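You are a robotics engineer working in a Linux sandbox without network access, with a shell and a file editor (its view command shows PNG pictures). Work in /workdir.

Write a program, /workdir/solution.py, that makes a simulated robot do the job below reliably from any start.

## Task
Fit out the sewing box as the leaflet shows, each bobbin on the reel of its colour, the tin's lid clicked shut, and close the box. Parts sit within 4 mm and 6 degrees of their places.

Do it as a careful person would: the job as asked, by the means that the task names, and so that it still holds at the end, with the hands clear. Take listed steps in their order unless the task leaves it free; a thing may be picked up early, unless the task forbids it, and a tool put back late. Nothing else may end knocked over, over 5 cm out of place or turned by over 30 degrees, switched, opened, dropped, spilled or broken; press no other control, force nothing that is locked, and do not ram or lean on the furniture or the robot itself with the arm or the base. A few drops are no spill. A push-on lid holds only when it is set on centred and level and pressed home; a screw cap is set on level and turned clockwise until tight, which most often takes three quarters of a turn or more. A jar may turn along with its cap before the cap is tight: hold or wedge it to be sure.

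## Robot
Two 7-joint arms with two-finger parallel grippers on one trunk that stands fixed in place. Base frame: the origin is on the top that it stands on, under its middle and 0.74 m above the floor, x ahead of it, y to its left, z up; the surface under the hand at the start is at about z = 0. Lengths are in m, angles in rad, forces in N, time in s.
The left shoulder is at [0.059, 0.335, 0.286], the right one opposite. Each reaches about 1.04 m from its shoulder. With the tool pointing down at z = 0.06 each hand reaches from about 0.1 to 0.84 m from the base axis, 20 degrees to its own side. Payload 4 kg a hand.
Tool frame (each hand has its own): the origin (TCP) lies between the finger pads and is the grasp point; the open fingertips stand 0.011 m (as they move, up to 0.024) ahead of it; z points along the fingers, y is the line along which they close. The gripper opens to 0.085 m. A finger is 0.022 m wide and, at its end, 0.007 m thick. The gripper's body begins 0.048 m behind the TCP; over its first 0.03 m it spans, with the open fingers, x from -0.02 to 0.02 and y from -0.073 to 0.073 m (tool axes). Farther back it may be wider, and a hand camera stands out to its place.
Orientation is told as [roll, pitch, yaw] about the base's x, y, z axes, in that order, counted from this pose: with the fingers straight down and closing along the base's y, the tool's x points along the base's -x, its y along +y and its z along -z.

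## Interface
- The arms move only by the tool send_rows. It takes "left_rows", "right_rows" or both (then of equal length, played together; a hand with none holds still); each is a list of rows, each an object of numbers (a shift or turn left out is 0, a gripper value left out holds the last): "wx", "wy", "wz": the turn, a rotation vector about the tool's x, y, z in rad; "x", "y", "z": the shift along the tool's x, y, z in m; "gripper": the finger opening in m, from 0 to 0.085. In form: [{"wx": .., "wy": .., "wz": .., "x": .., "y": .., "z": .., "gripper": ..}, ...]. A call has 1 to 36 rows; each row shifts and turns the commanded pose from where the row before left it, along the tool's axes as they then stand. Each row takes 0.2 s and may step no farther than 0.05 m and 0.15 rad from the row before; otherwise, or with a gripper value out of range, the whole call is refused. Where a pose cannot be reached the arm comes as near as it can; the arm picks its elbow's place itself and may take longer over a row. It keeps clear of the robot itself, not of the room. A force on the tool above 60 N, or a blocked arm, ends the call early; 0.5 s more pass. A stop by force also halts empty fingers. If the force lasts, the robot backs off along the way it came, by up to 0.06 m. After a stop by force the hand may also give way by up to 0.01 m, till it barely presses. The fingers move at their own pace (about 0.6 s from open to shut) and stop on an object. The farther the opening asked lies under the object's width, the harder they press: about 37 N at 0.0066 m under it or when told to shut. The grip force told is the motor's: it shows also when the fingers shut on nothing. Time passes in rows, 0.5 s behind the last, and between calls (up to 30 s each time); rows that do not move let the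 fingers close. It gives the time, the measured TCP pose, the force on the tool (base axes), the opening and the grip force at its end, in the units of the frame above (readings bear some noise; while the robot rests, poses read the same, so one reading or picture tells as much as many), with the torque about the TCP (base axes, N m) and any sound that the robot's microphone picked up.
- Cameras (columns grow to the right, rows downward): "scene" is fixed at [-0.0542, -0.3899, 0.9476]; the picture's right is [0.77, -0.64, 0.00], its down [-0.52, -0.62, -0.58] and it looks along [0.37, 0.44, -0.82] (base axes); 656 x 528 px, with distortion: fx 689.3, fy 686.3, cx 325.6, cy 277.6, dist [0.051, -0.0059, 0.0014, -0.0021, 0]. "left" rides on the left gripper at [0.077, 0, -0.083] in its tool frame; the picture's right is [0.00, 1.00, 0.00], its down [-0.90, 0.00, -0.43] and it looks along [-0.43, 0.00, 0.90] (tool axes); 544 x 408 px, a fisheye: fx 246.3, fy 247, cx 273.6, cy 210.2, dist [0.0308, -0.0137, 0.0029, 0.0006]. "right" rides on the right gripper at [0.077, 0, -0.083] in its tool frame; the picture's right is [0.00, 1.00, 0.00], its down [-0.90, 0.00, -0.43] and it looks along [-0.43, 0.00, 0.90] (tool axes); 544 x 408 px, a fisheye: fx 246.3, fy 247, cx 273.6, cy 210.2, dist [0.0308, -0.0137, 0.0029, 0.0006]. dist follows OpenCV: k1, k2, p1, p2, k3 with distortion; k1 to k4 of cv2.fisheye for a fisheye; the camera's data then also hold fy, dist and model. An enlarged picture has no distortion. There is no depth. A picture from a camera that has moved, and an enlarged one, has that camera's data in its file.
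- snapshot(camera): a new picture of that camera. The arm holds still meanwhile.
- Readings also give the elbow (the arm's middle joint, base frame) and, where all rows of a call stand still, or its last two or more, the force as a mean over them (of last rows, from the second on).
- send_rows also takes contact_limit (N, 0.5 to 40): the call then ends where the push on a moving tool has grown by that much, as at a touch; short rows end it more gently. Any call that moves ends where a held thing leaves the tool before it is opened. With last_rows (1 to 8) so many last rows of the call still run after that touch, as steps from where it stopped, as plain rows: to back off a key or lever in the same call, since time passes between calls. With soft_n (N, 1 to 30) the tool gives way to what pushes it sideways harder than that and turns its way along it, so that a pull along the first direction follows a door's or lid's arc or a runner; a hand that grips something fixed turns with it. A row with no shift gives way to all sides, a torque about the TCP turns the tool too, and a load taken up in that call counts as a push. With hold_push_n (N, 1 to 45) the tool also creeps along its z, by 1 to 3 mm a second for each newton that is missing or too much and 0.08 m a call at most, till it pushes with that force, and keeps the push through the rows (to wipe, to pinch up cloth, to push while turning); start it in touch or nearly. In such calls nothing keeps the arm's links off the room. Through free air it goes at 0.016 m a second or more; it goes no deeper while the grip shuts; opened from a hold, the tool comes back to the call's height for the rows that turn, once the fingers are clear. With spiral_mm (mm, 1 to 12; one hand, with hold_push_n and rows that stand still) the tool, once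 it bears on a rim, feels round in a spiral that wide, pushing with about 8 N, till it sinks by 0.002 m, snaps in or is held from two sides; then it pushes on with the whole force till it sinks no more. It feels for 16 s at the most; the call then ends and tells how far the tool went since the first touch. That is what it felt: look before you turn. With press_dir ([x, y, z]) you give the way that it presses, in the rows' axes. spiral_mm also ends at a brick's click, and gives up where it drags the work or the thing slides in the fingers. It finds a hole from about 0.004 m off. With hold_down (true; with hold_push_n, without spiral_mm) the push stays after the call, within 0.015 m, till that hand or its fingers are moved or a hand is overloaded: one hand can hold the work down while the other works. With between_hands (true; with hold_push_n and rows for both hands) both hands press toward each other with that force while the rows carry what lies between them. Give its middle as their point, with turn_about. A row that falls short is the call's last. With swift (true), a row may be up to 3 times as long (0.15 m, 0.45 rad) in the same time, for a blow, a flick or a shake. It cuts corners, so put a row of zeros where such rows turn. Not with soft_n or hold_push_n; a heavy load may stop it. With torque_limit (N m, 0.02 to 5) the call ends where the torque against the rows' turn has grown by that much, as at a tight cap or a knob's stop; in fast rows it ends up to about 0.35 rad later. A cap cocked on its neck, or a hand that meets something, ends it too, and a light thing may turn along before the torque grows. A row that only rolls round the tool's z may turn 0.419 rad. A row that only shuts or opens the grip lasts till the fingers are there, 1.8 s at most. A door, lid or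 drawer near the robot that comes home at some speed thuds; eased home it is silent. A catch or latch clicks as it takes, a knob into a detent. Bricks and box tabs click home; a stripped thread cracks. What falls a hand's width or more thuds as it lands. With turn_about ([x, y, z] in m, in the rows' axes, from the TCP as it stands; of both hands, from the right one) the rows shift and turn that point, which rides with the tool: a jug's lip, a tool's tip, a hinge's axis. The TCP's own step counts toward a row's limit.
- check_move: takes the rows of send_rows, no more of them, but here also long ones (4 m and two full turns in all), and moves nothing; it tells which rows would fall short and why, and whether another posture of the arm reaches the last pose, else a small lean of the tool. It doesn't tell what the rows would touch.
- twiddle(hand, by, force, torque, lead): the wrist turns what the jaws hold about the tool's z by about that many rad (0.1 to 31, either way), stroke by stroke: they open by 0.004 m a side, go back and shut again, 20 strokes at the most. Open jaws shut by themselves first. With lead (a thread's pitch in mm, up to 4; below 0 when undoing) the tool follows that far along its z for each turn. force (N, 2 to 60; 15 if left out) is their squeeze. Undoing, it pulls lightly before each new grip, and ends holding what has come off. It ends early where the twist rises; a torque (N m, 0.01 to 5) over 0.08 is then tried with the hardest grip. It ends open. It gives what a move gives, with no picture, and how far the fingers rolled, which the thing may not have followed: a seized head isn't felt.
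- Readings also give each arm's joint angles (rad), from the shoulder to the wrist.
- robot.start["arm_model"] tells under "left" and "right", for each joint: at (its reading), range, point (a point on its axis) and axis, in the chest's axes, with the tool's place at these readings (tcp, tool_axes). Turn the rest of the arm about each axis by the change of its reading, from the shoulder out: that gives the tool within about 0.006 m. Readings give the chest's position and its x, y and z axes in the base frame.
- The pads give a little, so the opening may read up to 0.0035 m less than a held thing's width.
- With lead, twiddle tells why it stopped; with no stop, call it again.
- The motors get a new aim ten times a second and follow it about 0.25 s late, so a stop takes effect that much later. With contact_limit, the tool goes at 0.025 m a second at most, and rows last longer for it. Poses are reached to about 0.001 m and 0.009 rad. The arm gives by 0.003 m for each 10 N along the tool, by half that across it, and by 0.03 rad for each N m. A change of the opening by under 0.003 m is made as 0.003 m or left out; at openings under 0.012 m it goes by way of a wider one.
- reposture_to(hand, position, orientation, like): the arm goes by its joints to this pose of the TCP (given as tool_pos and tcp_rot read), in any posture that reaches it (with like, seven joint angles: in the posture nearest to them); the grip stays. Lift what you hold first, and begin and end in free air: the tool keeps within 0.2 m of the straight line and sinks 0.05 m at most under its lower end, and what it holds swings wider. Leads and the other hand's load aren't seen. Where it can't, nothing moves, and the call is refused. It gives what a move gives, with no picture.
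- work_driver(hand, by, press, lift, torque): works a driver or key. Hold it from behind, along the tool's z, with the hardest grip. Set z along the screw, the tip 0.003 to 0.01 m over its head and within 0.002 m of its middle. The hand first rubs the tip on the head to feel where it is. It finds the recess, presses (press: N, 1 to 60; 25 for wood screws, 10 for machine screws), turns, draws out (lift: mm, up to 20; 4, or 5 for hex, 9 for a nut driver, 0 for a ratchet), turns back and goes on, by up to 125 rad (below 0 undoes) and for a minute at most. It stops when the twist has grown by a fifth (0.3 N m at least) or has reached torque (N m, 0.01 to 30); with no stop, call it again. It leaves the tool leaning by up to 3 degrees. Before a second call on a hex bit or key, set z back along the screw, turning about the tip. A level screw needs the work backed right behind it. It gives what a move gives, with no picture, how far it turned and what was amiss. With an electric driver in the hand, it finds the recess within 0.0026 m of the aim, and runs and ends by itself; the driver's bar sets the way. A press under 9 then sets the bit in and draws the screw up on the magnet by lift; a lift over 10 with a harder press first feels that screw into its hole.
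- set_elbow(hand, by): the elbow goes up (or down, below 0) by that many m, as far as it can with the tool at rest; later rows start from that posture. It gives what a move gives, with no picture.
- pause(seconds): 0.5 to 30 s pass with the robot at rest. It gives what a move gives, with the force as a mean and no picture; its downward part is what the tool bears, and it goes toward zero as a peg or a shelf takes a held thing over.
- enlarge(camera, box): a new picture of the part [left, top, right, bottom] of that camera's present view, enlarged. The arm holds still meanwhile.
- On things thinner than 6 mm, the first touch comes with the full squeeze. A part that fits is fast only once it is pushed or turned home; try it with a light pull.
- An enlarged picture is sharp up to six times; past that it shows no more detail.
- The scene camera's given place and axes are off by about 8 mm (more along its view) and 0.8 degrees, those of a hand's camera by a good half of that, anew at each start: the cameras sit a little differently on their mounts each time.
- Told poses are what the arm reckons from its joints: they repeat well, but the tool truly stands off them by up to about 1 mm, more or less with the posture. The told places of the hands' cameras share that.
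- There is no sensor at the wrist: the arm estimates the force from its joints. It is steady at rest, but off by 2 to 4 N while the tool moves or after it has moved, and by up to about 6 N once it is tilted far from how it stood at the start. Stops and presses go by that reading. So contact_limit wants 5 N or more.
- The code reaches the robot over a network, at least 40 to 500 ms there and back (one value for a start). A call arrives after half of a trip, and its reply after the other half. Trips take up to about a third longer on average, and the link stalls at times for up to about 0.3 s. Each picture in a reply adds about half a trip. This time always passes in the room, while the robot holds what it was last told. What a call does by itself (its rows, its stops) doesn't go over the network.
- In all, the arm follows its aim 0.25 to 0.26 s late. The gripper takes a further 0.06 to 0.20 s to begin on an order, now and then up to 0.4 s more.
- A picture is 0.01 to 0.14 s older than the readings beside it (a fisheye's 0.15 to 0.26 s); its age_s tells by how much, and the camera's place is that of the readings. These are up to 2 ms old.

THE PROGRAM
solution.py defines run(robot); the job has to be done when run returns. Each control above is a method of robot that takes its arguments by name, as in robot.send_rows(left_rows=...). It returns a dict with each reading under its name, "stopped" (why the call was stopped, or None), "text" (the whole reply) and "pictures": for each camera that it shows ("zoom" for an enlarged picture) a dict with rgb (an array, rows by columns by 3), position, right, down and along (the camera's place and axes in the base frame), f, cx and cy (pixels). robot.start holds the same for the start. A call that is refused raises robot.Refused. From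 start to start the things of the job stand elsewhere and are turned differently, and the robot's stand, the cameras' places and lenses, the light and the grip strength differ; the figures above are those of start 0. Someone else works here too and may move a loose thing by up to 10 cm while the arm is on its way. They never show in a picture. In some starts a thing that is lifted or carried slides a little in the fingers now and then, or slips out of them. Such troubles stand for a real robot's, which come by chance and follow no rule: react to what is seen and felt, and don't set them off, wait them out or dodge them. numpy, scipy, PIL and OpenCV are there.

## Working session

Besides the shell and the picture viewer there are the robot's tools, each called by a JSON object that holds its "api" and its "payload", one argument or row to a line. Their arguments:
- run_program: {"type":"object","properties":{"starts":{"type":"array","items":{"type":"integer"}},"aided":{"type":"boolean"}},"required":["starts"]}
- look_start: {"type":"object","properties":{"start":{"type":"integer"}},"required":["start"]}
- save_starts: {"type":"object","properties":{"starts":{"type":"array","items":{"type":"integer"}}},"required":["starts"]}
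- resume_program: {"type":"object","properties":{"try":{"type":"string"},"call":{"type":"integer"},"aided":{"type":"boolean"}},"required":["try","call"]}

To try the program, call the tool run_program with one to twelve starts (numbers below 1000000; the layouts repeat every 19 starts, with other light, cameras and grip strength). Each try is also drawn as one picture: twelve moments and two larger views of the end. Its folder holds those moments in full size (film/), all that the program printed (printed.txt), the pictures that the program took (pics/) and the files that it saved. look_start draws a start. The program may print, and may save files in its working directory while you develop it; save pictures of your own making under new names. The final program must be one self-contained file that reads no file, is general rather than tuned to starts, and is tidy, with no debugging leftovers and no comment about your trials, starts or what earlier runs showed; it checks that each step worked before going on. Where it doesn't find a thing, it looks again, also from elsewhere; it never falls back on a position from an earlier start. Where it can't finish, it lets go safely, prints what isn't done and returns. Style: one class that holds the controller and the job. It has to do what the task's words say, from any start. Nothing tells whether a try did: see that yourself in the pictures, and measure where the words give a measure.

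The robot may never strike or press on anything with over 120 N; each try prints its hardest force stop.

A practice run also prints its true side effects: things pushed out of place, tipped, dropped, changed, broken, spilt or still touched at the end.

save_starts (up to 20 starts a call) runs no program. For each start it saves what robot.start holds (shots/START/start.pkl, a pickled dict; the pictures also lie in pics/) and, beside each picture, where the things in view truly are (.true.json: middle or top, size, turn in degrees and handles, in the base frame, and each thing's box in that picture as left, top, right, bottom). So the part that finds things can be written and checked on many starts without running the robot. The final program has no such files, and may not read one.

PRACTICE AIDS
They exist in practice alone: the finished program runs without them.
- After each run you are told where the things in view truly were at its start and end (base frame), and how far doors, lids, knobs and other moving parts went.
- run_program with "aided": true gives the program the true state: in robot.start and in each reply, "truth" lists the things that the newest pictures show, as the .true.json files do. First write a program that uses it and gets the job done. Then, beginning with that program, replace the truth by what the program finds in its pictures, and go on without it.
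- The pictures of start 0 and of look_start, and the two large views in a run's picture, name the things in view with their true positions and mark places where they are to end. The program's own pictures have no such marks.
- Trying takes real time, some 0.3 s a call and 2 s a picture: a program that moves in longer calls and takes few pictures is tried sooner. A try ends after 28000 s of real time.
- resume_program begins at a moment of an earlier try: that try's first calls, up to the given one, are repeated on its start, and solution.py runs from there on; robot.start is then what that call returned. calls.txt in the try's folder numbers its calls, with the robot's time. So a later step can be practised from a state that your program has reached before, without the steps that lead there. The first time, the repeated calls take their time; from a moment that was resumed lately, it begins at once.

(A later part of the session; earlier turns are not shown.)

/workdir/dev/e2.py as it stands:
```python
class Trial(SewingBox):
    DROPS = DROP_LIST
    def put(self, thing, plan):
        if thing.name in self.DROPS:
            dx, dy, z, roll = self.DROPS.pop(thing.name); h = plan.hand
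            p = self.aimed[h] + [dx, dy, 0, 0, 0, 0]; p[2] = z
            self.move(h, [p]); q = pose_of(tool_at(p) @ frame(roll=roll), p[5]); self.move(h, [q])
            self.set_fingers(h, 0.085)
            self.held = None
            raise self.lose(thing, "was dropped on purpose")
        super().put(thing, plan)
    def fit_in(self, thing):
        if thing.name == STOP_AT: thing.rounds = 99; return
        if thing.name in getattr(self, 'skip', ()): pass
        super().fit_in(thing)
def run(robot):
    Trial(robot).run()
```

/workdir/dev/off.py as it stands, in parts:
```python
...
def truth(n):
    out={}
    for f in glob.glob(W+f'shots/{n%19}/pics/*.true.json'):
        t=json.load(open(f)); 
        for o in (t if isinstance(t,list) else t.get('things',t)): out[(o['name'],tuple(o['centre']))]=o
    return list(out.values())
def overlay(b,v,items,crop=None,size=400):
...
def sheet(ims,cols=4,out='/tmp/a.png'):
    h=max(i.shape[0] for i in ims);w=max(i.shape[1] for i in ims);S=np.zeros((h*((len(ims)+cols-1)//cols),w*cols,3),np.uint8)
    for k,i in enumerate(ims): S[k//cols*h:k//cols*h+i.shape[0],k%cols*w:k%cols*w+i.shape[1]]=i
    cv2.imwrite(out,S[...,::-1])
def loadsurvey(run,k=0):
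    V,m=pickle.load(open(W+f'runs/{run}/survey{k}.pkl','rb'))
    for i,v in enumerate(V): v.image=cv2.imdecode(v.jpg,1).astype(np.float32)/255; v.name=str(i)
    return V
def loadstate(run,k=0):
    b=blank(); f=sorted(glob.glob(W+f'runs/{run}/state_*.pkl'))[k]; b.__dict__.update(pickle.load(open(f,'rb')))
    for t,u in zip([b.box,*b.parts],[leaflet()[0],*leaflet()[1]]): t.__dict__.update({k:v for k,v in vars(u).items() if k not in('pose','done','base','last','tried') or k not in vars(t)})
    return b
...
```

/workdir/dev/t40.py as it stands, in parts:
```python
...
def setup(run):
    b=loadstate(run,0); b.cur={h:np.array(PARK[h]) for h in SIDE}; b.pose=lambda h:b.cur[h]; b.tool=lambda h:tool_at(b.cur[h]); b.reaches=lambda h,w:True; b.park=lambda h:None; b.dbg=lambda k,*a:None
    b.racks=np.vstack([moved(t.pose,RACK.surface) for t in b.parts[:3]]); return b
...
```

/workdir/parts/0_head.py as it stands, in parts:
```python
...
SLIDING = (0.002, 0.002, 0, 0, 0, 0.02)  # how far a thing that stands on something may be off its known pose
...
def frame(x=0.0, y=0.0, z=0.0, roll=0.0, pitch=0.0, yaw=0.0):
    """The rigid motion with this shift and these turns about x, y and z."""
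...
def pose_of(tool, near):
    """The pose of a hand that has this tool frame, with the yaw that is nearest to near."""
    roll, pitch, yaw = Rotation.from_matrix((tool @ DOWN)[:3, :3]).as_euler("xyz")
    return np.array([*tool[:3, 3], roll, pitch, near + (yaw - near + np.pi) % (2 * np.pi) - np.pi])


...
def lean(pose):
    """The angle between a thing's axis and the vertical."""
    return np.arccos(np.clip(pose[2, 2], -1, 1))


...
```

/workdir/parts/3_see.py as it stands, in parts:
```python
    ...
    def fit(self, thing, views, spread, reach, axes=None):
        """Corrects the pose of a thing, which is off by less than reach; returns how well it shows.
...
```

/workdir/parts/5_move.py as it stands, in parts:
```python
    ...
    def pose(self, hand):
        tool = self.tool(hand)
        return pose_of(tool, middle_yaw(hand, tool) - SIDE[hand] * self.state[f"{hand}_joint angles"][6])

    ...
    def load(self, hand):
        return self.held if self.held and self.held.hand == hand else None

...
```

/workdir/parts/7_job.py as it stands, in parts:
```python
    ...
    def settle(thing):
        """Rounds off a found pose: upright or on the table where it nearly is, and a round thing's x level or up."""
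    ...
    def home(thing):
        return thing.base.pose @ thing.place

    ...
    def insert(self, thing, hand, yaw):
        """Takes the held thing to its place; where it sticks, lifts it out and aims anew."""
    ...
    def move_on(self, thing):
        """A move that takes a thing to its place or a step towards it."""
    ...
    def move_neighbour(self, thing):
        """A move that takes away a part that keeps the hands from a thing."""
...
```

View /tmp/a.png

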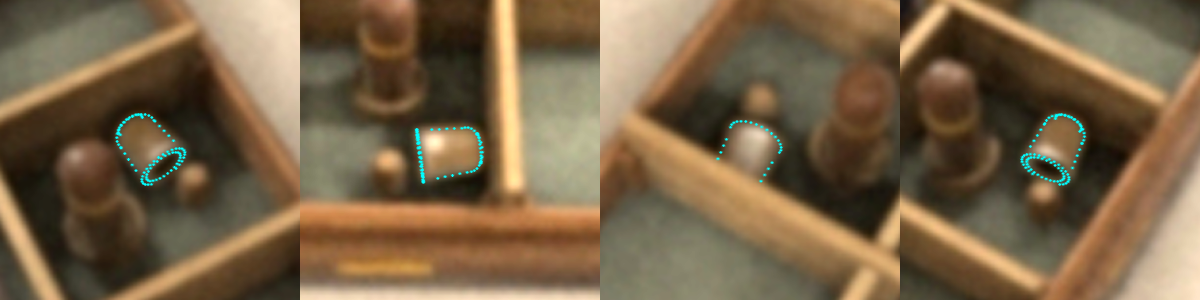

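```bash
cd /workdir; sed -n 50,90p dev/off.py; cat dev/t52.py; cat dev/t54.py; cat dev/mk.py
```

```text
    from PIL import Image
    p=json.load(open(W+f'runs/{run}/pics/{n:03d}_zoom.json')); p['rgb']=np.array(Image.open(W+f'runs/{run}/pics/{n:03d}_zoom.png').convert('RGB'))
    p={k:(np.array(v) if isinstance(v,list) else v) for k,v in p.items()}
    v=b.make_view(hand,p); v.opening=opening; v.name=str(n); return v
import sys; sys.argv.insert(1,'0')
exec(open('/workdir/dev/t40.py').read().split("if __name__")[0])
b=setup(sys.argv[2]); b.wall=getattr(b,'wall',0.7)
for t in b.parts:
    if t.name==sys.argv[3]: break
    t.pose=b.home(t); t.done=True
print(t.pose[:3,3],np.degrees(heading(t.pose)),b.wall,len(b.clutter))
n=[0]
def dbg(k,*a):
    n[0]+=1
    if n[0]<int(sys.argv[4]): print(k,*a)
b.dbg=dbg; b.parked=lambda h:True
m=b.move_on(t) or b.move_neighbour(t)
print(m and (m[0].name,m[1].hand,m[1].pick,m[1].put,m[1].cost,m[2].__name__))
import sys; sys.path.insert(0,'dev')
from off import *
# rank of the true place in a whole-table search, and margins of the round finder
for run in sys.argv[2:]:
    b=loadstate(run,0); b.dbg=lambda *a:None; V=loadsurvey(run,0); b.add_layers(V); out=[]
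    for name in sys.argv[1].split(','):
        t=[p for p in b.parts if p.name==name][0]
        true=t.pose if t.pose is not None else (frame(0.166,-0.062) if name=='thimble' else None)
        if true is None: continue
        t.pose=None; t.absent=[]
        cells=b.grid(4*MM).reshape(-1,3); cells=cells[cKDTree(b.sheets[:,:2]).query(cells[:,:2],distance_upper_bound=0.01)[0]>0.008]
        b.add_backdrop(V,t); cells=np.vstack([cells+[0,0,z] for z in (0.006,0.02,0.04,0.06)])
        G=b.search(t,V,cells); d=[norm((moved(g,t.shape.middle)-true[:3,3])[:2])<0.015 for s,g in G]
        good=max([0]+[s for (s,g),k in zip(G,d) if k]); bad=max([(0,None)]+[(s,g) for (s,g),k in zip(G,d) if not k],key=lambda x:x[0])
        out.append(f'{name[:8]} {good:.2f}/{bad[0]:.2f}'+(str(np.round(bad[1][:2,3],2)) if bad[0]>0.8*good else ''))
        t.pose=true
    print(run,*out,flush=True)
"""python3 dev/mk.py RUN STATE 'drops dict' STOP"""
import sys,subprocess
if sys.argv[1]!='-': subprocess.run(['python3','/workdir/res.py',sys.argv[1],sys.argv[2]])
else: subprocess.run(['python3','/workdir/build.py'])
open('/workdir/solution.py','a').write(f'\nDROP_LIST={sys.argv[3]}\nSTOP_AT={sys.argv[4]!r}\n'+open('/workdir/dev/e2.py').read())
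```

```bash
cd /workdir; cat dev/t40.py; cat dev/e2.py; cat dev/dbg.txt
```

```text
exec(open('/workdir/dev/off.py').read())
np.set_printoptions(suppress=True,linewidth=200,precision=2)
rng=np.random.default_rng(int(sys.argv[1]))
def setup(run):
    b=loadstate(run,0); b.cur={h:np.array(PARK[h]) for h in SIDE}; b.pose=lambda h:b.cur[h]; b.tool=lambda h:tool_at(b.cur[h]); b.reaches=lambda h,w:True; b.park=lambda h:None; b.dbg=lambda k,*a:None
    b.racks=np.vstack([moved(t.pose,RACK.surface) for t in b.parts[:3]]); return b
def dropped(b,t,pitch):
    pts=b.obstacles(t); p0=t.pose
    for _ in range(300):
        xy=moved(p0,t.shape.middle)[:2]+rng.normal(0,0.05,2)
        p=grounded(t.shape,frame(*xy,yaw=(heading(p0)+rng.normal(0,0.4)) if t.plan else rng.uniform(0,6.3))@frame(pitch=pitch)@frame(*-t.shape.middle))
        if b.clearance(t.shape.solids,p,pts)>0.0005 and distance(b.box.shape.solids,moved(inv(b.box.pose),np.array([[*xy,0.004]])))[0]>0 and xy[0]>-0.05: return p
if __name__=='__main__':
  for run in sys.argv[2:]:
    b=setup(run)
    for t in b.parts[:3]:
        p0=t.pose
        for k in range(3):
            t.pose=p0; t.pose=dropped(b,t,rng.choice([-1,1])*np.pi/2); t0=time.time(); b.held=None; b.cur={h:np.array(PARK[h]) for h in SIDE}
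            if t.pose is None: continue
            at=moved(t.pose,t.shape.middle)[:2]; p=q=None
            for hand in sorted(SIDE, key=lambda hand: -SIDE[hand] * t.pose[1, 3]):
                p=b.plan(t,b.meetings(t,hand),True,[hand])
                if p: break
            if p:
                b.cur[hand]=p.put; t.pose=p.target; b.held=Record(thing=t,hand=hand,grip=inv(p.hold),width=p.width)
                q=b.plan(t,[b.home(t)],hands=[OTHER[hand]])
            print(t.name[:12],at,p and (hand[0],p.put,round(p.cost,1)),q and (q.pick,round(q.put[5],1),round(q.cost,1)),f'{time.time()-t0:.0f}s',flush=True)
        b.held=None; t.pose=t.base.pose@t.place; t.done=True
class Trial(SewingBox):
    DROPS = DROP_LIST
    def put(self, thing, plan):
        if thing.name in self.DROPS:
            dx, dy, z, roll = self.DROPS.pop(thing.name); h = plan.hand
            p = self.aimed[h] + [dx, dy, 0, 0, 0, 0]; p[2] = z
            self.move(h, [p]); q = pose_of(tool_at(p) @ frame(roll=roll), p[5]); self.move(h, [q])
            self.set_fingers(h, 0.085)
            self.held = None
            raise self.lose(thing, "was dropped on purpose")
        super().put(thing, plan)
    def fit_in(self, thing):
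        if thing.name == STOP_AT: thing.rounds = 99; return
        if thing.name in getattr(self, 'skip', ()): pass
        super().fit_in(thing)
def run(robot):
    Trial(robot).run()

    def dbg(self, kind, *a):
        import pickle, os, time
        if not hasattr(self, '_d'):
            self._d = Record(n=0, t0=time.time(), log=open('log.txt', 'w', buffering=1), saved=0)
        d = self._d
        np.set_printoptions(suppress=True, linewidth=200)
        if kind == 'resume':
            if RESUME is None:
                return False
            self.__dict__.update(pickle.loads(RESUME))
            for t, u in zip([self.box, *self.parts], [leaflet()[0], *leaflet()[1]]):
                t.__dict__.update({k: v for k, v in vars(u).items() if k not in ('pose', 'done', 'base', 'last', 'tried') or k not in vars(t)})
            self.aimed = {h: self.pose(h) for h in SIDE}
            self.surveyed = True
            if len(self.racks) > 1000 and not self.parts[0].done: self.racks = np.vstack([moved(t.pose, RACK.surface) for t in self.parts[:3]])
            return True
        if kind == 'send':
            h, s = a[0], self.state
            extra = ' | '.join(l for l in s['text'].split('\n') if l.strip() and not l.startswith(('left_', 'right_', 'chest', 'time', 'stopped in', 'left joints allow', 'right joints allow')))
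            print(f"   [{s['time']:.1f}] {h[0]} {a[1]} { {k[:6]: v for k, v in a[2].items() if k != 'press_dir'} or ''}", np.round(self.pose(h), 4), 'F', s[h + '_ft_force'], 'w', s[h + '_gripper_width'], 'J', np.round(s[h + '_joint angles'], 1)[[0, 1, 2, 4]],
                  'STOP ' + str(s['stopped'])[11:].replace('the force on the tool changed by as much as was asked', 'touch').split('; the commanded')[0] if s['stopped'] else '', extra[:400], file=d.log)
            return
        if kind == 'survey':
            pickle.dump(([Record(**{k: (v if k != 'image' else None) for k, v in vars(w).items() if k not in ('tint', 'slant', 'depth', 'explained')},
                                 jpg=cv2.imencode('.jpg', np.clip(w.image * 255 + .5, 0, 255).astype(np.uint8), [cv2.IMWRITE_JPEG_QUALITY, 98, cv2.IMWRITE_JPEG_SAMPLING_FACTOR, cv2.IMWRITE_JPEG_SAMPLING_FACTOR_444])[1]) for w in a[0]], self.mount), open(f'survey{d.saved}.pkl', 'wb'))
            print(f'  survey{d.saved}', len(a[0]), 'views', file=d.log)
            d.saved += 1
            return
        if kind == 'part':
            keep = {k: v for k, v in vars(self).items() if k not in ('robot', 'state', '_d', 'gauge')}
            shapes = [t.shape for t in (self.box, *self.parts)]
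            for t in (self.box, *self.parts): t.shape = None
            keep['gauge'] = [0]
            open(f"state_{self.state['time']:07.1f}.pkl", 'wb').write(pickle.dumps(keep))
            for t, s in zip((self.box, *self.parts), shapes): t.shape = s
            print(f"=== {a[0]} t={self.state['time']:.1f} real={time.time() - d.t0:.0f}", file=d.log)
            return
        if kind == 'fit':
            thing, views, others, values, support = a
            import sys
            if len(views) > 3 or not hasattr(thing, 'name') or sys._getframe(2).f_code.co_name == 'best_pose' or sys._getframe(2).f_code.co_name == 'tried' and not sys._getframe(2).f_locals['bonus']:
                return
            d.n += 1
            print(f'  fit#{d.n}', thing.name, values, support, 'at', np.round(thing.pose[:3, 3] * 1000, 1), round(np.degrees(heading(thing.pose)) - 90, 2), file=d.log)
            for k, v in enumerate(views):
                e = self.visible_edges(v, thing.shape, thing.pose, others)
                im = np.clip(v.image * (200 / max(np.percentile(v.image, 95), .2)), 0, 255).astype(np.uint8)
                for u in self.project(v, moved(inv(self.camera(v)) @ thing.pose, e[:, :3]))[0]:
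                    cv2.circle(im, (int(u[0] * 16), int(u[1] * 16)), 14, (0, 255, 255), -1, cv2.LINE_AA, 4)
                cv2.imwrite(f'f{d.n:03d}{"abc"[k] if k else ""}.jpg', im[..., ::-1])
            return
        if kind == 'leaflet':
            p = self.robot.start['pictures'].get('scene') if 'pictures' in self.robot.start else None
            pts = self.sheets[(self.sheets[:, 1] > 0.05) & (self.sheets[:, 2] > 0.08) & (self.sheets[:, 2] < 0.2)]
            if p and len(pts):
                c = moved(inv(self.told(p)), pts.mean(0)); u = p['f'] * c[:2] / c[2] + [p['cx'], p['cy']]
                u = np.clip(u, 100, [555, 427])
                cv2.imwrite('leaflet.jpg', self.robot.enlarge(camera='scene', box=[int(v) for v in (*(u - 100), *(u + 100))])['pictures']['zoom']['rgb'][..., ::-1])
            return
        if kind == 'check':
            a = (a[0], 'ok' if 'every row is in reach' in a[1] else a[1][:400])
        print(' ', kind, *a, file=d.log)
```

```bash
cd /workdir; nproc; cat > dev/t59.py <<'E'
import sys; sys.argv.insert(1,'0')
exec(open('/workdir/dev/t40.py').read().split("if __name__")[0])
b=setup('027_start48'); b.parked=lambda h:True
for t in b.parts:
    if t.name=='thimble': break
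    t.pose=b.home(t); t.done=True
t.pose=np.load('/tmp/thimble48.npy'); b.settle(t)
b.dbg=lambda k,*a:print(k,*a)
t0=time.time()
m=b.move_on(t) or b.move_neighbour(t)
print(m and (m[0].name,m[1].hand,m[1].pick,m[1].put,m[1].cost,m[2].__name__),time.time()-t0)
n=b.parts[-6]; print(n.name); n.pose=None
m=b.move_on(t) or b.move_neighbour(t)
print(m and (m[0].name,m[1].hand,m[1].pick,m[1].put,m[1].cost,m[2].__name__),time.time()-t0)
E
python3 dev/t59.py | cut -c1-200 | tail -30; grep -h TROUBLE runs/02[014678]*/log.txt | sed 's/ *TROUBLE //' | grep slipped | sort | uniq -c | sort -rn
```

```text
2
None 39.4069242477417
needle case
None 76.54623937606812
      2 the right short divider has slipped out of the fingers 
      2 the purple bobbin has slipped out of the fingers 
      2 the peg rail has slipped out of the fingers 
      2 the needle case has slipped out of the fingers 
      2 the left short divider has slipped out of the fingers 
      2 the green bobbin has slipped out of the fingers 
      1 the tin lid has slipped out of the fingers 
      1 the thimble has slipped out of the fingers 
      1 the pincushion has slipped out of the fingers 
      1 the long divider has slipped out of the fingers 
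      1 the button tin has slipped out of the fingers 
      1 the box lid has slipped out of the fingers 
      1 the blue reel has slipped out of the fingers 
```

```bash
cd /workdir; cat > dev/sl.py <<'E'
import glob,re,os
import numpy as np
n=0
for f in sorted(glob.glob('/workdir/runs/0*_start*/log.txt')):
    L=open(f).read().split('\n')
    if not any('calibrate' in l for l in L): continue
    n+=1
    box=None; lastpick=None
    for i,l in enumerate(L):
        m=re.match(r'\s*fit#\d+ box \[.*at \[(.*)\] (\S+)',l)
        if m: box=np.array(m[1].split(),float)[:2]; yaw=np.radians(float(m[2])+90)
        m=re.match(r'\s*\[(\S+)\] [lr] (\d+) .*?\[(.*?)\] F .* w (\S+)',l)
        if m and m[2]=='2': lastgrip=float(m[1])
        if 'slipped out' in l and 'TROUBLE' in l:
            m=re.match(r'\s*\[(\S+)\] [lr] (\d+) .*?\[(.*?)\] F',L[i-1])
            if not m: continue
            p=np.array(m[3].split(),float)[:3]*1000; d=p[:2]-box if box is not None else np.array([999,999])
            q=np.array([[np.cos(yaw),np.sin(yaw)],[-np.sin(yaw),np.cos(yaw)]])@d if box is not None else d
            nxt=[x for x in L[i:i+400] if 'examined' in x][:1]
            print(f.split('/')[-2][:12].ljust(12),l.split('the ')[1].split(' has')[0].ljust(19),'dt %4.1f'%(float(m[1])-lastgrip),'z %3.0f'%p[2],'IN ' if abs(q[0])<90 and abs(q[1])<130 else '   ',np.round(q),nxt and nxt[0].split('e [')[-1][-24:])
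print(n,'runs')
E
python3 dev/sl.py
```

```text
013_start1   long divider        dt  1.7 z 111     [999 999] []
013_start1   green bobbin        dt  4.1 z 122     [ -72. -247.] []
017_start1   thimble             dt  2.4 z 125     [191. 149.] 32 [395. 389.   9.] 1.54
017_start13  long divider        dt  1.6 z 108     [999 999] .72 [494. 463.  26.] 0.0
017_start13  peg rail            dt  2.1 z 149     [  24. -290.] .73 [367. -96.  35.] 0.0
017_start13  purple reel         dt  4.0 z 149     [ -81. -233.] [ 225. -122.   23.] 0.01
017_start3   purple reel         dt  2.6 z 136     [-230. -351.] .2 [335. 139.  39.] 0.01
017_start6   blue reel           dt  3.9 z 148     [ 137. -209.] 46 [464. -28.  13.] 1.57
020_start1   long divider        dt  1.7 z 109     [999 999] 455. 473.  26.] 0.0
020_start15  peg rail            dt  2.0 z 138     [   8. -280.] 291. -55.  34.] 0.0
020_start15  blue reel           dt  3.8 z 147     [ 104. -322.]  384. -177.   23.] 0.01
020_start3   purple bobbin       dt  5.0 z 126     [  -6. -235.] 281. -43.   6.] 0.01
021_start26  button tin          dt  0.0 z 135     [-150. -299.]  207. -119.   16.] 0.01
024_start37  right short divider dt  1.6 z 105     [106. 251.] 373. 454.  27.] 0.0
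024_start37  box lid             dt  2.1 z 192     [-110.  352.] 154. 559.  50.] 0.01
024_start41  needle case         dt  8.2 z  76 IN  [-19.   1.] 266. 189.  29.] 1.58
026_start28  tin lid             dt  4.6 z 116     [  85. -255.] 391. -97.   7.] 0.0
026_start32  right short divider dt  1.6 z 101     [221. 239.] 460. 461.  26.] 0.0
026_start32  green bobbin        dt  1.8 z  88     [-181. -108.] 127.  41.   6.] 0.01
026_start56  purple bobbin       dt  1.6 z  89     [-196. -128.] 74. 68.  5.] 0.04
027_start36  left short divider  dt  1.8 z 109     [122. 250.] 443. 338.  26.] 0.0
027_start36  peg rail            dt  2.2 z 132     [  50. -284.]  353. -196.   35.] 0.0
027_start36  pincushion          dt  4.2 z 140 IN  [58. 58.] 455. 120.  17.] 0.09
027_start43  green bobbin        dt  1.9 z  75     [203. -95.] 489.  88.   6.] 0.02
027_start43  needle case         dt  1.8 z  99     [ -22. -206.] 266. -23.  30.] 0.0
027_start48  left short divider  dt  2.3 z 140     [-279.  233.] 463. 436.  27.] 0.0
027_start48  thimble             dt  8.3 z  66 IN  [-54.   0.] 367. 137.   8.] 1.93
53 runs
```

```bash
cd /workdir; grep -E 'calibrate|round|examined|guess|=== long' runs/027_start48/log.txt | awk '/=== long/{exit} {print}' | cut -c1-150 | awk '/examined/{c[$2$3]++; if(c[$2$3]>2) next} {print}' | head -60
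```

```text
  calibrate left [ 0.5 -3.  -4.1  1.2  3.6  8.6 -2.6  3.2 74. ] [0.64 0.67 0.62 0.58 0.6  0.64 0.53 0.6  0.6  0.55 0.53]
  calibrate right [-1.7 -0.1  0.8 -1.1 -5.1 -4.7 -1.4  4.1 70.8] [0.61 0.58 0.54 0.52 0.62 0.54 0.54 0.6  0.6  0.59]
  calibrate right [-0.9  0.3 -0.2  0.   1.3  0.1 -0.5 -0.7 -0.9 -0.2  0.3  1. ] [0.74 0.72 0.64 0.62 0.61 0.67 0.71 0.66 0.73 0.69 0.64 0.7  0.75 0.7 
  calibrate left [-1.2  0.5  2.9  4.7  2.5  1.3  0.2  0.7  2.  -0.3  0.8  0.5] [0.77 0.77 0.75 0.68 0.69 0.64 0.62 0.72 0.75 0.72 0.7  0.78 0.77 0.75 
  round pincushion 0.9 0.09 [0.4628 0.2703]
  round red reel 0.84 0.1 [0.4568 0.1683]
  round yellow reel 0.75 0.18 [ 0.0203 -0.1995]
  round blue reel 0.72 0.07 [0.141  0.0069]
  round needle case 0.71 0.49 [0.4843 0.0556]
  round purple reel 0.71 0.03 [ 0.5115 -0.0758]
  round button tin 0.65 0.0 [ 0.4044 -0.0957]
  round tin lid 0.59 0.17 [0.4186 0.0273]
  round green reel 0.59 0.0 [ 0.5163 -0.1252]
  round purple bobbin 0.51 0.35 [ 0.1259 -0.1591]
  round blue bobbin 0.49 0.25 [ 0.2242 -0.0289]
  round green bobbin 0.31 0.15 [ 0.0825 -0.0506]
  round red bobbin 0.28 0.16 [ 0.2385 -0.1319]
  round yellow bobbin 0.24 0.12 [ 0.4792 -0.0294]
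  round thimble 0.22 0.15 [0.3952 0.2367]
  examined red bobbin 0.32 0.56 [0.52 0.03 0.11 0.27 0.38] 0.47 259 False [ 240. -132.    7.] 0.01
  examined red bobbin 0.22 0.6 [0.52 0.03 0.12 0.29 0.38] 0.51 191 False [ 240. -132.    7.] 3.12
  examined yellow bobbin 0.3 0.55 [0.44 0.43 0.27 0.3  0.31] 0.44 258 False [480. -30.   8.] 0.01
  examined yellow bobbin 0.21 0.59 [0.45 0.42 0.29 0.32 0.33] 0.47 191 False [480. -30.   8.] 3.14
  guess yellow bobbin 0.15 [ 368. -114.    8.] 0.2
  guess yellow bobbin 0.13 [ 372. -134.    7.] 0.12
  guess yellow bobbin 0.11 [ 230. -435.   12.] 1.38
  guess yellow bobbin 0.1 [  64. -201.    6.] 0.0
  guess yellow bobbin 0.1 [ 137. -305.    9.] 0.32
  examined purple bobbin 0.28 0.4 [0.38 0.04 0.18 0.42 0.54] 0.34 258 False [ 126. -158.    4.] 0.02
  examined purple bobbin 0.19 0.4 [0.44 0.06 0.22 0.49 0.59] 0.35 200 False [ 125. -159.    5.] 3.09
  examined needle case 0.3 0.41 [0.47] 0.34 294 False [484.  58.  33.] 0.0
  examined needle case 0.2 0.42 [0.48] 0.35 328 False [484.  58.  28.] 3.13
  examined thimble 0.15 0.31 [0.51] 0.26 204 False [393. 239.  14.] 0.11
  examined thimble 0.1 0.29 [0.51] 0.25 277 False [394. 237.  13.] 1.95
  examined thimble 0.09 0.23 [0.55] 0.2 210 False [397. 239.   8.] 1.93
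  examined thimble 0.08 0.19 [0.54] 0.17 246 False [395. 240.  12.] 3.04
  examined thimble 0.07 0.25 [0.52] 0.22 230 False [395. 237.  11.] 1.29
```

```bash
cd /workdir; cat > dev/t60.py <<'E'
exec(open('/workdir/dev/off.py').read())
for r in sorted(glob.glob(W+'runs/02[0-9]_start*')):
    try: b=loadstate(os.path.basename(r),0)
    except Exception: continue
    if any(t.done for t in b.parts): continue
    o=[(t.name,round(t.pose[2,3]*1000,1),round(lean(t.pose),2)) for t in b.parts if t.pose is not None and (abs(t.pose[2,3]-0.006*bool(t.notches))>0.0005 or lean(t.pose)>0.01)]
    n=open(r+'/log.txt').read().split('=== long')[0].count('survey')
    print(os.path.basename(r),n,[(a,float(z),float(l)) for a,z,l in o],[t.name for t in b.parts if t.pose is None])
E
python3 dev/t60.py
```

```text
020_start1 7 [] ['purple bobbin']
020_start15 3 [] []
020_start16 4 [] []
020_start17 2 [] []
020_start3 4 [] []
020_start9 4 [] []
021_start23 4 [] []
021_start24 2 [] []
021_start26 4 [] []
021_start27 2 [] []
021_start29 3 [] []
021_start30 2 [] []
021_start31 4 [] []
024_start37 5 [] []
024_start38 5 [] []
024_start40 4 [] []
024_start41 4 [] []
024_start42 2 [] []
024_start44 10 [] ['thimble']
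026_start28 3 [] []
026_start32 4 [] []
026_start33 4 [] []
026_start34 2 [] []
026_start56 3 [] []
026_start63 4 [] []
027_start35 4 [] []
027_start36 2 [] []
027_start39 4 [] []
027_start43 4 [] []
027_start48 11 [('needle case', 4.5, 0.0), ('thimble', 3.7, 0.0)] ['yellow bobbin']
027_start49 4 [] []
```

```bash
cd /workdir; grep -E 'survey[0-9]|examined' runs/027_start48/log.txt | cut -c1-40 | awk '/survey/{s=$1} /examined/{k=s" "$2" "$3; if(!(k in a)){a[k]=1; print k}}' | head -12; cat > dev/t61.py <<'E'
exec(open('/workdir/dev/off.py').read())
np.set_printoptions(suppress=True,linewidth=200,precision=2)
run='027_start48'; b=loadstate(run,0); b.dbg=lambda *a:None
T={o['name']:o for o in truth(48)}; ims=[]
for name,key,k in (('needle case','needle case',int(sys.argv[1])),('thimble','steel thimble',int(sys.argv[2]))):
    t=[p for p in b.parts if p.name==name][0]; V=loadsurvey(run,k); print(T[key]['centre'],t.pose[:3,3]*1000)
    true=frame(*T[key]['centre'][:2])
    for v in V:
        t.pose=true; im=overlay(b,v,[(t.shape,true,[])],40,300)
        s=b.fit(t,[v],SLIDING,0.004); print(name,v.hand,pose_of(v.tool,0),round(s,2),(t.pose-true)[:3,3]*1000)
        ims.append(im)
    t.pose=true; s=b.fit(t,V,SLIDING,0.004); print('all',round(s,2),(t.pose-true)[:3,3]*1000)
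sheet(ims,3)
E
```

```text
survey1 red bobbin
survey2 yellow bobbin
survey3 yellow bobbin
survey4 yellow bobbin
survey5 yellow bobbin
survey6 yellow bobbin
survey7 yellow bobbin
survey8 purple bobbin
survey9 needle case
survey10 thimble 0.15
survey10 thimble 0.1
survey10 thimble 0.09
```

```bash
cd /workdir; python3 dev/t61.py 9 10
```

```text
Traceback (most recent call last):
  File "/workdir/dev/t61.py", line 6, in <module>
    t=[p for p in b.parts if p.name==name][0]; V=loadsurvey(run,k); print(T[key]['centre'],t.pose[:3,3]*1000)
                                                                          ~^^^^^
KeyError: 'needle case'
```

View /tmp/a.png

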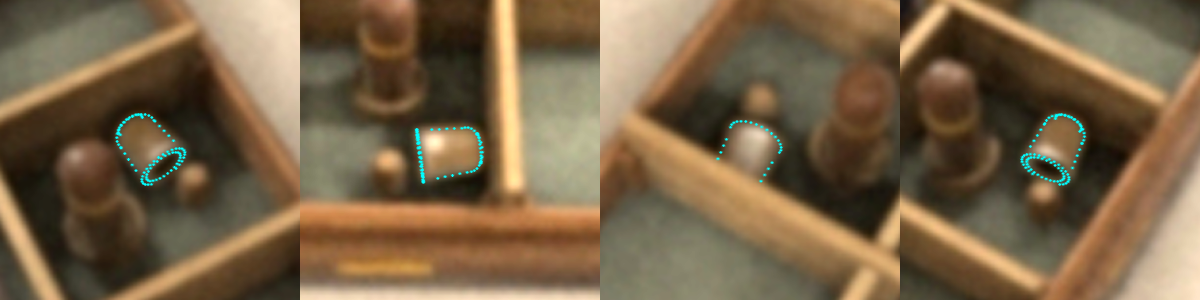

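```bash
cd /workdir; sed -i "s/print(T\[key\]\['centre'\],t.pose\[:3,3\]\*1000)/print(t.pose[:3,3]*1000)/; s/true=frame(\*T\[key\]\['centre'\]\[:2\])/true=frame(*t.pose[:2,3])/" dev/t61.py; python3 dev/t61.py 9 10
```

```text
[484.14  58.18   4.49]
needle case right [ 0.5   0.02  0.11 -0.   -0.    2.09] 0.53 [-0.89  0.94  0.  ]
needle case right [ 0.5   0.09  0.11 -0.   -0.   -2.09] 0.59 [-0.22 -0.92  0.  ]
needle case right [ 0.45  0.06  0.11 -0.    0.    0.  ] 0.54 [1.53 0.44 0.  ]
all 0.39 [0.14 0.09 0.  ]
[392.85 238.5    3.72]
thimble right [ 0.36  0.24  0.11 -0.    0.    0.  ] 0.51 [2.05 0.27 0.  ]
thimble right [ 0.42  0.2   0.11 -0.   -0.    2.09] 0.47 [-2.2   1.97  0.  ]
thimble left [ 0.42  0.27  0.11 -0.   -0.   -2.09] 0.55 [ 0.83 -3.17  0.  ]
all 0.32 [ 2.17 -1.37  0.  ]
```

View /tmp/a.png

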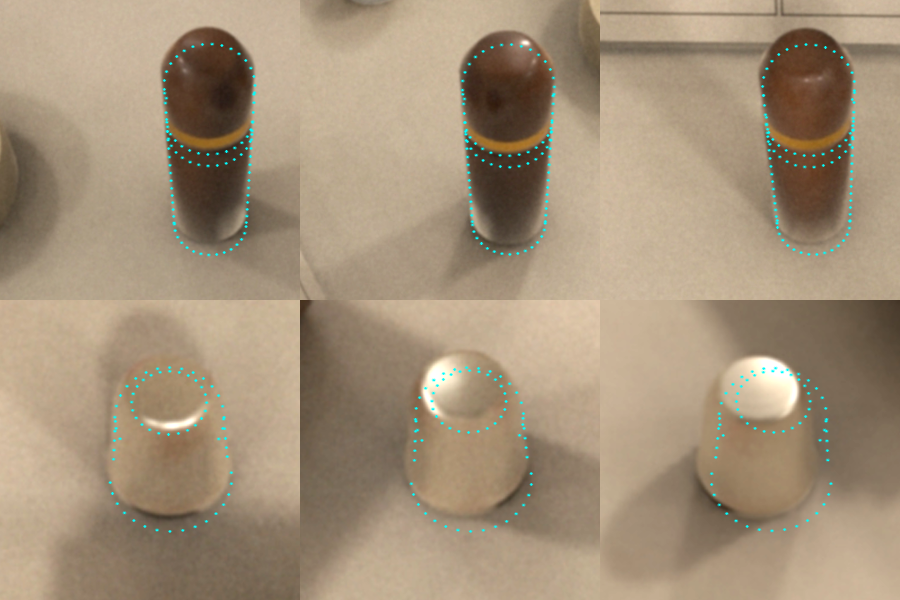

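```bash
cd /workdir; cat > dev/t62.py <<'E'
import glob,re,os
import numpy as np
mid={'bobbin':5.65,'reel':21.9,'case':28.6,'thimble':10.7,'pincushion':18.5,'tin':13.5,'lid':6.6}
for f in sorted(glob.glob('/workdir/runs/02*_start*/log.txt')):
    out=[];new=False
    for l in open(f):
        if 'survey' in l: new=True
        m=re.match(r'\s*examined (\D+) (\S+) (\S+) \[.*\] (\S+) \d+ \w+ \[(.*)\] (\S+)',l)
        if m and new:
            new=False; k=m[1].split()[-1]
            if k in mid and m[1]!='box lid' and float(m[6])<0.12 and float(m[4])>0.25:
                p=np.array(m[5].split(),float)
                if abs(p[2]-mid[k])<7: out.append(f'{k[:3]}({p[0]:.0f},{p[1]:.0f}) {p[2]-mid[k]:+.1f}/{m[3]}')
    if out: print(f.split('/')[-2][:11],*out[:7])
E
python3 dev/t62.py
```

```text
020_start1 bob(486,161) -0.7/0.5 bob(485,160) +0.3/0.56 bob(135,28) -0.7/0.57 bob(134,-225) +0.3/0.48 cas(490,-50) +0.4/0.42 thi(471,319) +0.3/0.45 bob(401,330) +0.3/0.51
020_start15 cas(453,322) +0.4/0.6 thi(397,5) +0.3/0.43 ree(384,-177) +1.1/0.54
020_start16 bob(85,-66) -0.7/0.54 cas(186,-75) +0.4/0.44 thi(125,166) +0.3/0.5 ree(205,-16) +0.1/0.48
020_start17 cas(418,-83) +0.4/0.58
020_start3 bob(267,-89) -0.7/0.44 cas(487,185) +0.4/0.47 thi(140,76) +0.3/0.42 ree(62,115) +0.1/0.66 bob(281,-43) +0.3/0.55
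020_start9 bob(21,-171) -1.7/0.59 cas(185,-129) +1.4/0.58 thi(492,230) +0.3/0.43
021_start23 bob(100,178) +0.3/0.52 cas(465,209) +1.4/0.58 thi(241,18) +0.3/0.48 thi(241,1) +0.3/0.48 thi(245,-10) +0.3/0.48 thi(238,-25) +0.3/0.46 tin(90,-12) +2.5/0.52
021_start24 cas(265,-23) +1.4/0.54 ree(300,-236) +0.1/0.46
021_start26 bob(460,190) +0.3/0.47 cas(411,8) +0.4/0.48 thi(431,-221) +0.3/0.39 bob(85,-34) +0.3/0.61 tin(207,-119) +2.5/0.42
021_start27 cas(506,145) +0.4/0.45
021_start29 cas(485,55) +0.4/0.58 thi(394,236) +0.3/0.48
021_start30 cas(67,-117) +1.4/0.59 bob(368,-99) +0.3/0.59
021_start31 bob(421,155) +0.3/0.57 cas(469,205) +0.4/0.53 thi(142,162) +0.3/0.48
024_start37 bob(31,-89) +1.3/0.5 bob(612,-130) +0.3/0.5 cas(265,-184) -0.6/0.43 thi(284,-284) +1.3/0.45
024_start38 bob(285,-342) -0.7/0.56 bob(280,351) +1.3/0.57 cas(594,-225) +1.4/0.45 thi(194,-45) +0.3/0.42
024_start40 bob(255,-36) +0.3/0.65 cas(463,-159) +1.4/0.61 thi(433,-26) +0.3/0.55
024_start41 bob(461,-107) +0.3/0.6 bob(165,239) +0.3/0.55 cas(486,185) -1.6/0.54 thi(139,76) +0.3/0.44
024_start42 thi(241,19) +0.3/0.46
024_start44 bob(460,-178) -0.7/0.47 bob(450,-3) +0.3/0.52 bob(59,61) +1.3/0.46 bob(186,-190) +0.3/0.48 cas(104,44) +0.4/0.48 ree(491,180) +1.1/0.72
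026_start28 bob(152,115) -0.7/0.52 cas(184,-129) +0.4/0.61 lid(391,-97) +0.4/0.49
026_start32 bob(286,-92) +0.3/0.57 bob(287,-235) -0.7/0.5 cas(549,-138) -0.6/0.48 bob(127,41) +0.3/0.58
026_start33 bob(217,-69) +0.3/0.62 bob(331,-254) +0.3/0.61 cas(162,-5) +1.4/0.42
026_start34 cas(453,322) +0.4/0.59
026_start56 bob(612,-130) +0.3/0.6 thi(284,-284) +0.3/0.45 bob(74,68) -0.7/0.59
026_start63 bob(187,-189) +0.3/0.56 cas(104,45) +1.4/0.56 thi(166,-61) +0.3/0.54 ree(499,287) +1.1/0.63
027_start35 bob(86,-66) -0.7/0.44 bob(460,-130) -0.7/0.43 cas(187,-74) +0.4/0.52 thi(126,166) -0.7/0.47
027_start36 cas(418,-83) +0.4/0.62 ree(30,-100) +0.1/0.8 pin(455,120) -1.5/0.46
027_start39 bob(486,160) +0.3/0.63 cas(490,-49) +1.4/0.47 thi(471,319) +0.3/0.54
027_start43 bob(446,98) -0.7/0.6 cas(264,-25) +0.4/0.61 thi(429,186) +0.3/0.46 bob(489,88) +0.3/0.61 cas(266,-23) +1.4/0.6
027_start48 bob(240,-132) +1.3/0.56 bob(480,-30) +2.3/0.55 bob(126,-158) -1.7/0.4 cas(484,58) +4.4/0.41 thi(393,239) +3.3/0.31 bob(478,-29) -0.7/0.49
027_start49 bob(445,-261) -0.7/0.49 cas(68,-118) +0.4/0.52 thi(445,-35) +0.3/0.42
```

```bash
cd /workdir; sed -n 1,75p runs/027_start48/log.txt | grep -v -E 'check|round' | cut -c1-220 | head -48; ls runs/027_start48/pics | head -3; ls runs/027_start48/pics | wc -l
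```

```text
   [1.2] l 3  [ 0.3779  0.2625  0.3798  0.     -0.002   0.    ] F [-1.6, -0.1, -0.5] w 0.0853 J [-0.9  0.5 -1.7  0.5]  
   [6.0] l reposture  [ 0.4197  0.2804  0.3798 -0.004   0.002   0.803 ] F [-0.6, -0.6, 0.3] w 0.0853 J [-0.   0.1 -0.2  0. ]  
   [7.5] r 5  [ 0.4479 -0.1012  0.3801  0.      0.003  -0.002 ] F [-0.5, -1.5, -2.4] w 0.0853 J [ 0.2  0.4 -0.6  0.2]  
   [9.4] r reposture  [ 0.4196 -0.2801  0.3801  0.002  -0.003  -0.805 ] F [0.5, -1.1, -0.8] w 0.0853 J [-0.   0.1 -0.2  0. ]  
   [10.5] r 2  [ 0.42   -0.2799  0.3798  0.      0.005  -0.794 ] F [1.4, -1.6, -1.3] w 0.0853 J [-0.   0.1 -0.2  0. ]  
   [13.0] r 9  [ 0.3014 -0.5504  0.3502 -0.002  -0.002  -1.297 ] F [0.0, -1.3, -1.1] w 0.0853 J [-0.5  0.   0.3 -0. ]  
   [15.0] l 7  [0.4503 0.5002 0.351  0.003  0.     0.799 ] F [-1.5, 0.0, -1.1] w 0.0853 J [-0.4  0.3  0.   0. ]  
   [18.4] l 12  [ 0.3305  0.5594  0.3514 -0.002   0.      2.194 ] F [0.4, -0.5, -0.6] w 0.0853 J [-0.5  0.1  0.3 -0. ]  
   [21.4] l 10  [ 0.2797  0.25    0.3489 -0.007   0.002   3.3002] F [-1.1, 1.0, -0.5] w 0.0853 J [-0.8 -0.3 -0.8 -0.2]  
   [22.5] l 2  [ 0.28    0.2504  0.3806 -0.005   0.002   3.2982] F [-0.3, -0.2, -1.2] w 0.0853 J [-0.8 -0.3 -0.8 -0.2]  
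   [29.8] l reposture  [ 0.42    0.28    0.3798  0.002  -0.003   0.801 ] F [-1.5, 0.0, -0.3] w 0.0853 J [-0.   0.1 -0.2  0. ]  
   [34.6] l 21  [0.2802 0.2497 0.3502 0.007  0.     3.3042] F [0.3, -1.1, 0.1] w 0.0853 J [-0.  -0.2 -0.3 -0.1]  
   [38.6] l 15  [ 0.4201  0.3503  0.3503  0.002  -0.002   1.567 ] F [-1.9, -1.2, 0.0] w 0.0853 J [-0.1  0.1 -0.1  0. ]  
   [42.1] l 13  [ 0.4493  0.2194  0.3501 -0.002   0.      0.094 ] F [-0.8, 1.0, 1.3] w 0.0853 J [ 0.   0.2 -0.3  0.1]  
   [44.4] l 7  [0.2496 0.0992 0.35   0.     0.002  0.002 ] F [0.9, -0.4, 0.8] w 0.0853 J [ 0.3 -0.  -0.6 -0. ]  
   [46.9] l 8  [ 0.4203  0.2807  0.3798  0.003  -0.002   0.8   ] F [-1.9, -1.0, -0.7] w 0.0853 J [-0.   0.1 -0.2  0. ]  
   [49.2] l 8  [ 0.3499  0.5199  0.35   -0.004   0.003   1.194 ] F [-1.2, -1.2, -0.1] w 0.0853 J [-0.5  0.1  0.1 -0. ]  
   [52.1] r 11  [ 0.4793 -0.199   0.3504 -0.002   0.005  -0.094 ] F [-1.0, -2.1, 0.8] w 0.0853 J [ 0.1  0.3 -0.3  0.1]  
   [54.8] r 9  [0.4794 0.1003 0.35   0.     0.004  0.    ] F [0.7, -3.1, -1.0] w 0.0853 J [ 0.7  0.8 -0.3  0.2]  
   [58.6] r 14  [ 0.3995  0.1501  0.3503  0.003  -0.004  -1.569 ] F [-0.2, -3.2, -0.3] w 0.0853 J [ 0.9  0.7 -0.   0. ]  
   [62.1] r 13  [ 0.2693  0.0799  0.3501  0.      0.003  -3.    ] F [1.5, -1.5, -1.1] w 0.0853 J [ 1.2  0.4  0.2 -0.1]  
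   [64.8] r 9  [ 0.2499 -0.2208  0.3498 -0.002  -0.002  -3.2992] F [-0.2, -0.7, 0.6] w 0.0853 J [ 1.1 -0.3  0.4  0.1]  
   [65.8] r 2  [ 0.2499 -0.2201  0.3803  0.     -0.002  -3.2992] F [1.1, -0.3, 0.1] w 0.0853 J [ 1.1 -0.3  0.4  0.1]  
   [75.3] r reposture  [ 0.4201 -0.2801  0.3801 -0.003  -0.004  -0.805 ] F [-0.4, -1.6, 1.1] w 0.0853 J [ 0.   0.1 -0.1  0. ]  
   [80.1] r 21  [ 0.2495 -0.2205  0.3503 -0.007   0.002  -3.2952] F [-0.8, -1.9, -0.9] w 0.0853 J [-0.  -0.2 -0.4 -0.1]  
   [83.8] r 14  [ 0.4793 -0.0996  0.3502  0.      0.     -1.695 ] F [0.5, -0.1, 0.0] w 0.0853 J [ 0.2  0.5 -0.6  0.2]  
   [87.7] r 15  [ 0.2493 -0.0808  0.3507  0.     -0.002   0.004 ] F [-0.7, -0.9, -0.6] w 0.0853 J [-0.  0. -1.  0.]  
  survey0 26 views
  calibrate left [ 0.5 -3.  -4.1  1.2  3.6  8.6 -2.6  3.2 74. ] [0.64 0.67 0.62 0.58 0.6  0.64 0.53 0.6  0.6  0.55 0.53]
  calibrate right [-1.7 -0.1  0.8 -1.1 -5.1 -4.7 -1.4  4.1 70.8] [0.61 0.58 0.54 0.52 0.62 0.54 0.54 0.6  0.6  0.59]
  flat box [0.56 0.67] (array([0.2232, 0.1611]), np.float64(-181.3))
   [97.0] r 10  [0.2721 0.1668 0.1304 0.004  0.     0.105 ] F [0.0, -1.7, -0.5] w 0.0853 J [ 0.8  0.8 -0.8  0.6]  
   [100.2] r 12  [ 0.2411  0.1152  0.1312  0.      0.     -1.192 ] F [3.0, -0.4, 0.2] w 0.0853 J [ 0.9  0.6 -0.5  0.3]  
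   [103.4] r 12  [ 0.1807  0.1352  0.13   -0.002  -0.002  -2.589 ] F [0.3, -1.9, 1.3] w 0.0853 J [ 1.2  0.6 -0.1  0.1]  
   [106.6] r 12  [ 0.1862  0.1953  0.1297  0.002   0.002  -3.8922] F [-0.7, -2.0, -0.4] w 0.0853 J [ 1.5  0.7  0.2 -0.2]  
  calibrate right [-0.9  0.3 -0.2  0.   1.3  0.1 -0.5 -0.7 -0.9 -0.2  0.3  1. ] [0.74 0.72 0.64 0.62 0.61 0.67 0.71 0.66 0.73 0.69 0.64 0.7  0.75 0.7 ]
   [113.6] r 25  [ 0.4196 -0.2805  0.3788 -0.002   0.003  -0.804 ] F [-1.1, -0.8, -0.5] w 0.0853 J [ 0.2  0.1  0.1 -0. ]  
   [116.1] r 9  [ 0.2999 -0.5507  0.3485  0.      0.002  -1.295 ] F [-0.2, -2.1, -1.6] w 0.0853 J [-0.2  0.   0.5 -0. ]  
   [119.2] l 12  [0.2707 0.1761 0.1302 0.005  0.002  0.339 ] F [-0.6, 0.2, -0.9] w 0.0853 J [ 0.2  0.2 -0.4  0.2]  
   [122.5] l 12  [ 0.22    0.2116  0.1304 -0.002   0.      1.642 ] F [0.4, 0.0, -0.2] w 0.0853 J [ 0.4  0.1 -0.3  0. ]  
   [125.9] l 13  [0.1733 0.1666 0.1303 0.     0.002  3.04  ] F [-0.2, -0.3, -0.1] w 0.0853 J [ 0.6  0.1 -0.4  0.1]  
   [129.1] l 12  [0.2053 0.1145 0.1303 0.     0.002  4.3372] F [-0.4, 0.5, -0.1] w 0.0853 J [ 0.9  0.2 -0.1  0.1]  
  calibrate left [-1.2  0.5  2.9  4.7  2.5  1.3  0.2  0.7  2.  -0.3  0.8  0.5] [0.77 0.77 0.75 0.68 0.69 0.64 0.62 0.72 0.75 0.72 0.7  0.78 0.77 0.75 0.75]
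  flat box [0.55 0.66] (array([0.2234, 0.1613]), np.float64(-181.3))
  flat long divider [0.59 0.28 0.31 0.28] (array([0.4966, 0.4377]), np.float64(-84.2))
  flat left short divider [0.54 0.55 0.56 0.59 0.36 0.31 0.41 0.39] (array([0.4619, 0.4344]), np.float64(-264.0))
  flat right short divider [0.54 0.55 0.37 0.31 0.39 0.38 0.41 0.4 ] (array([0.428 , 0.4308]), np.float64(-263.9))
  flat peg rail [0.7] (array([ 0.321 , -0.0993]), np.float64(-88.4))
000_left.json
000_left.png
000_right.json
1082
```

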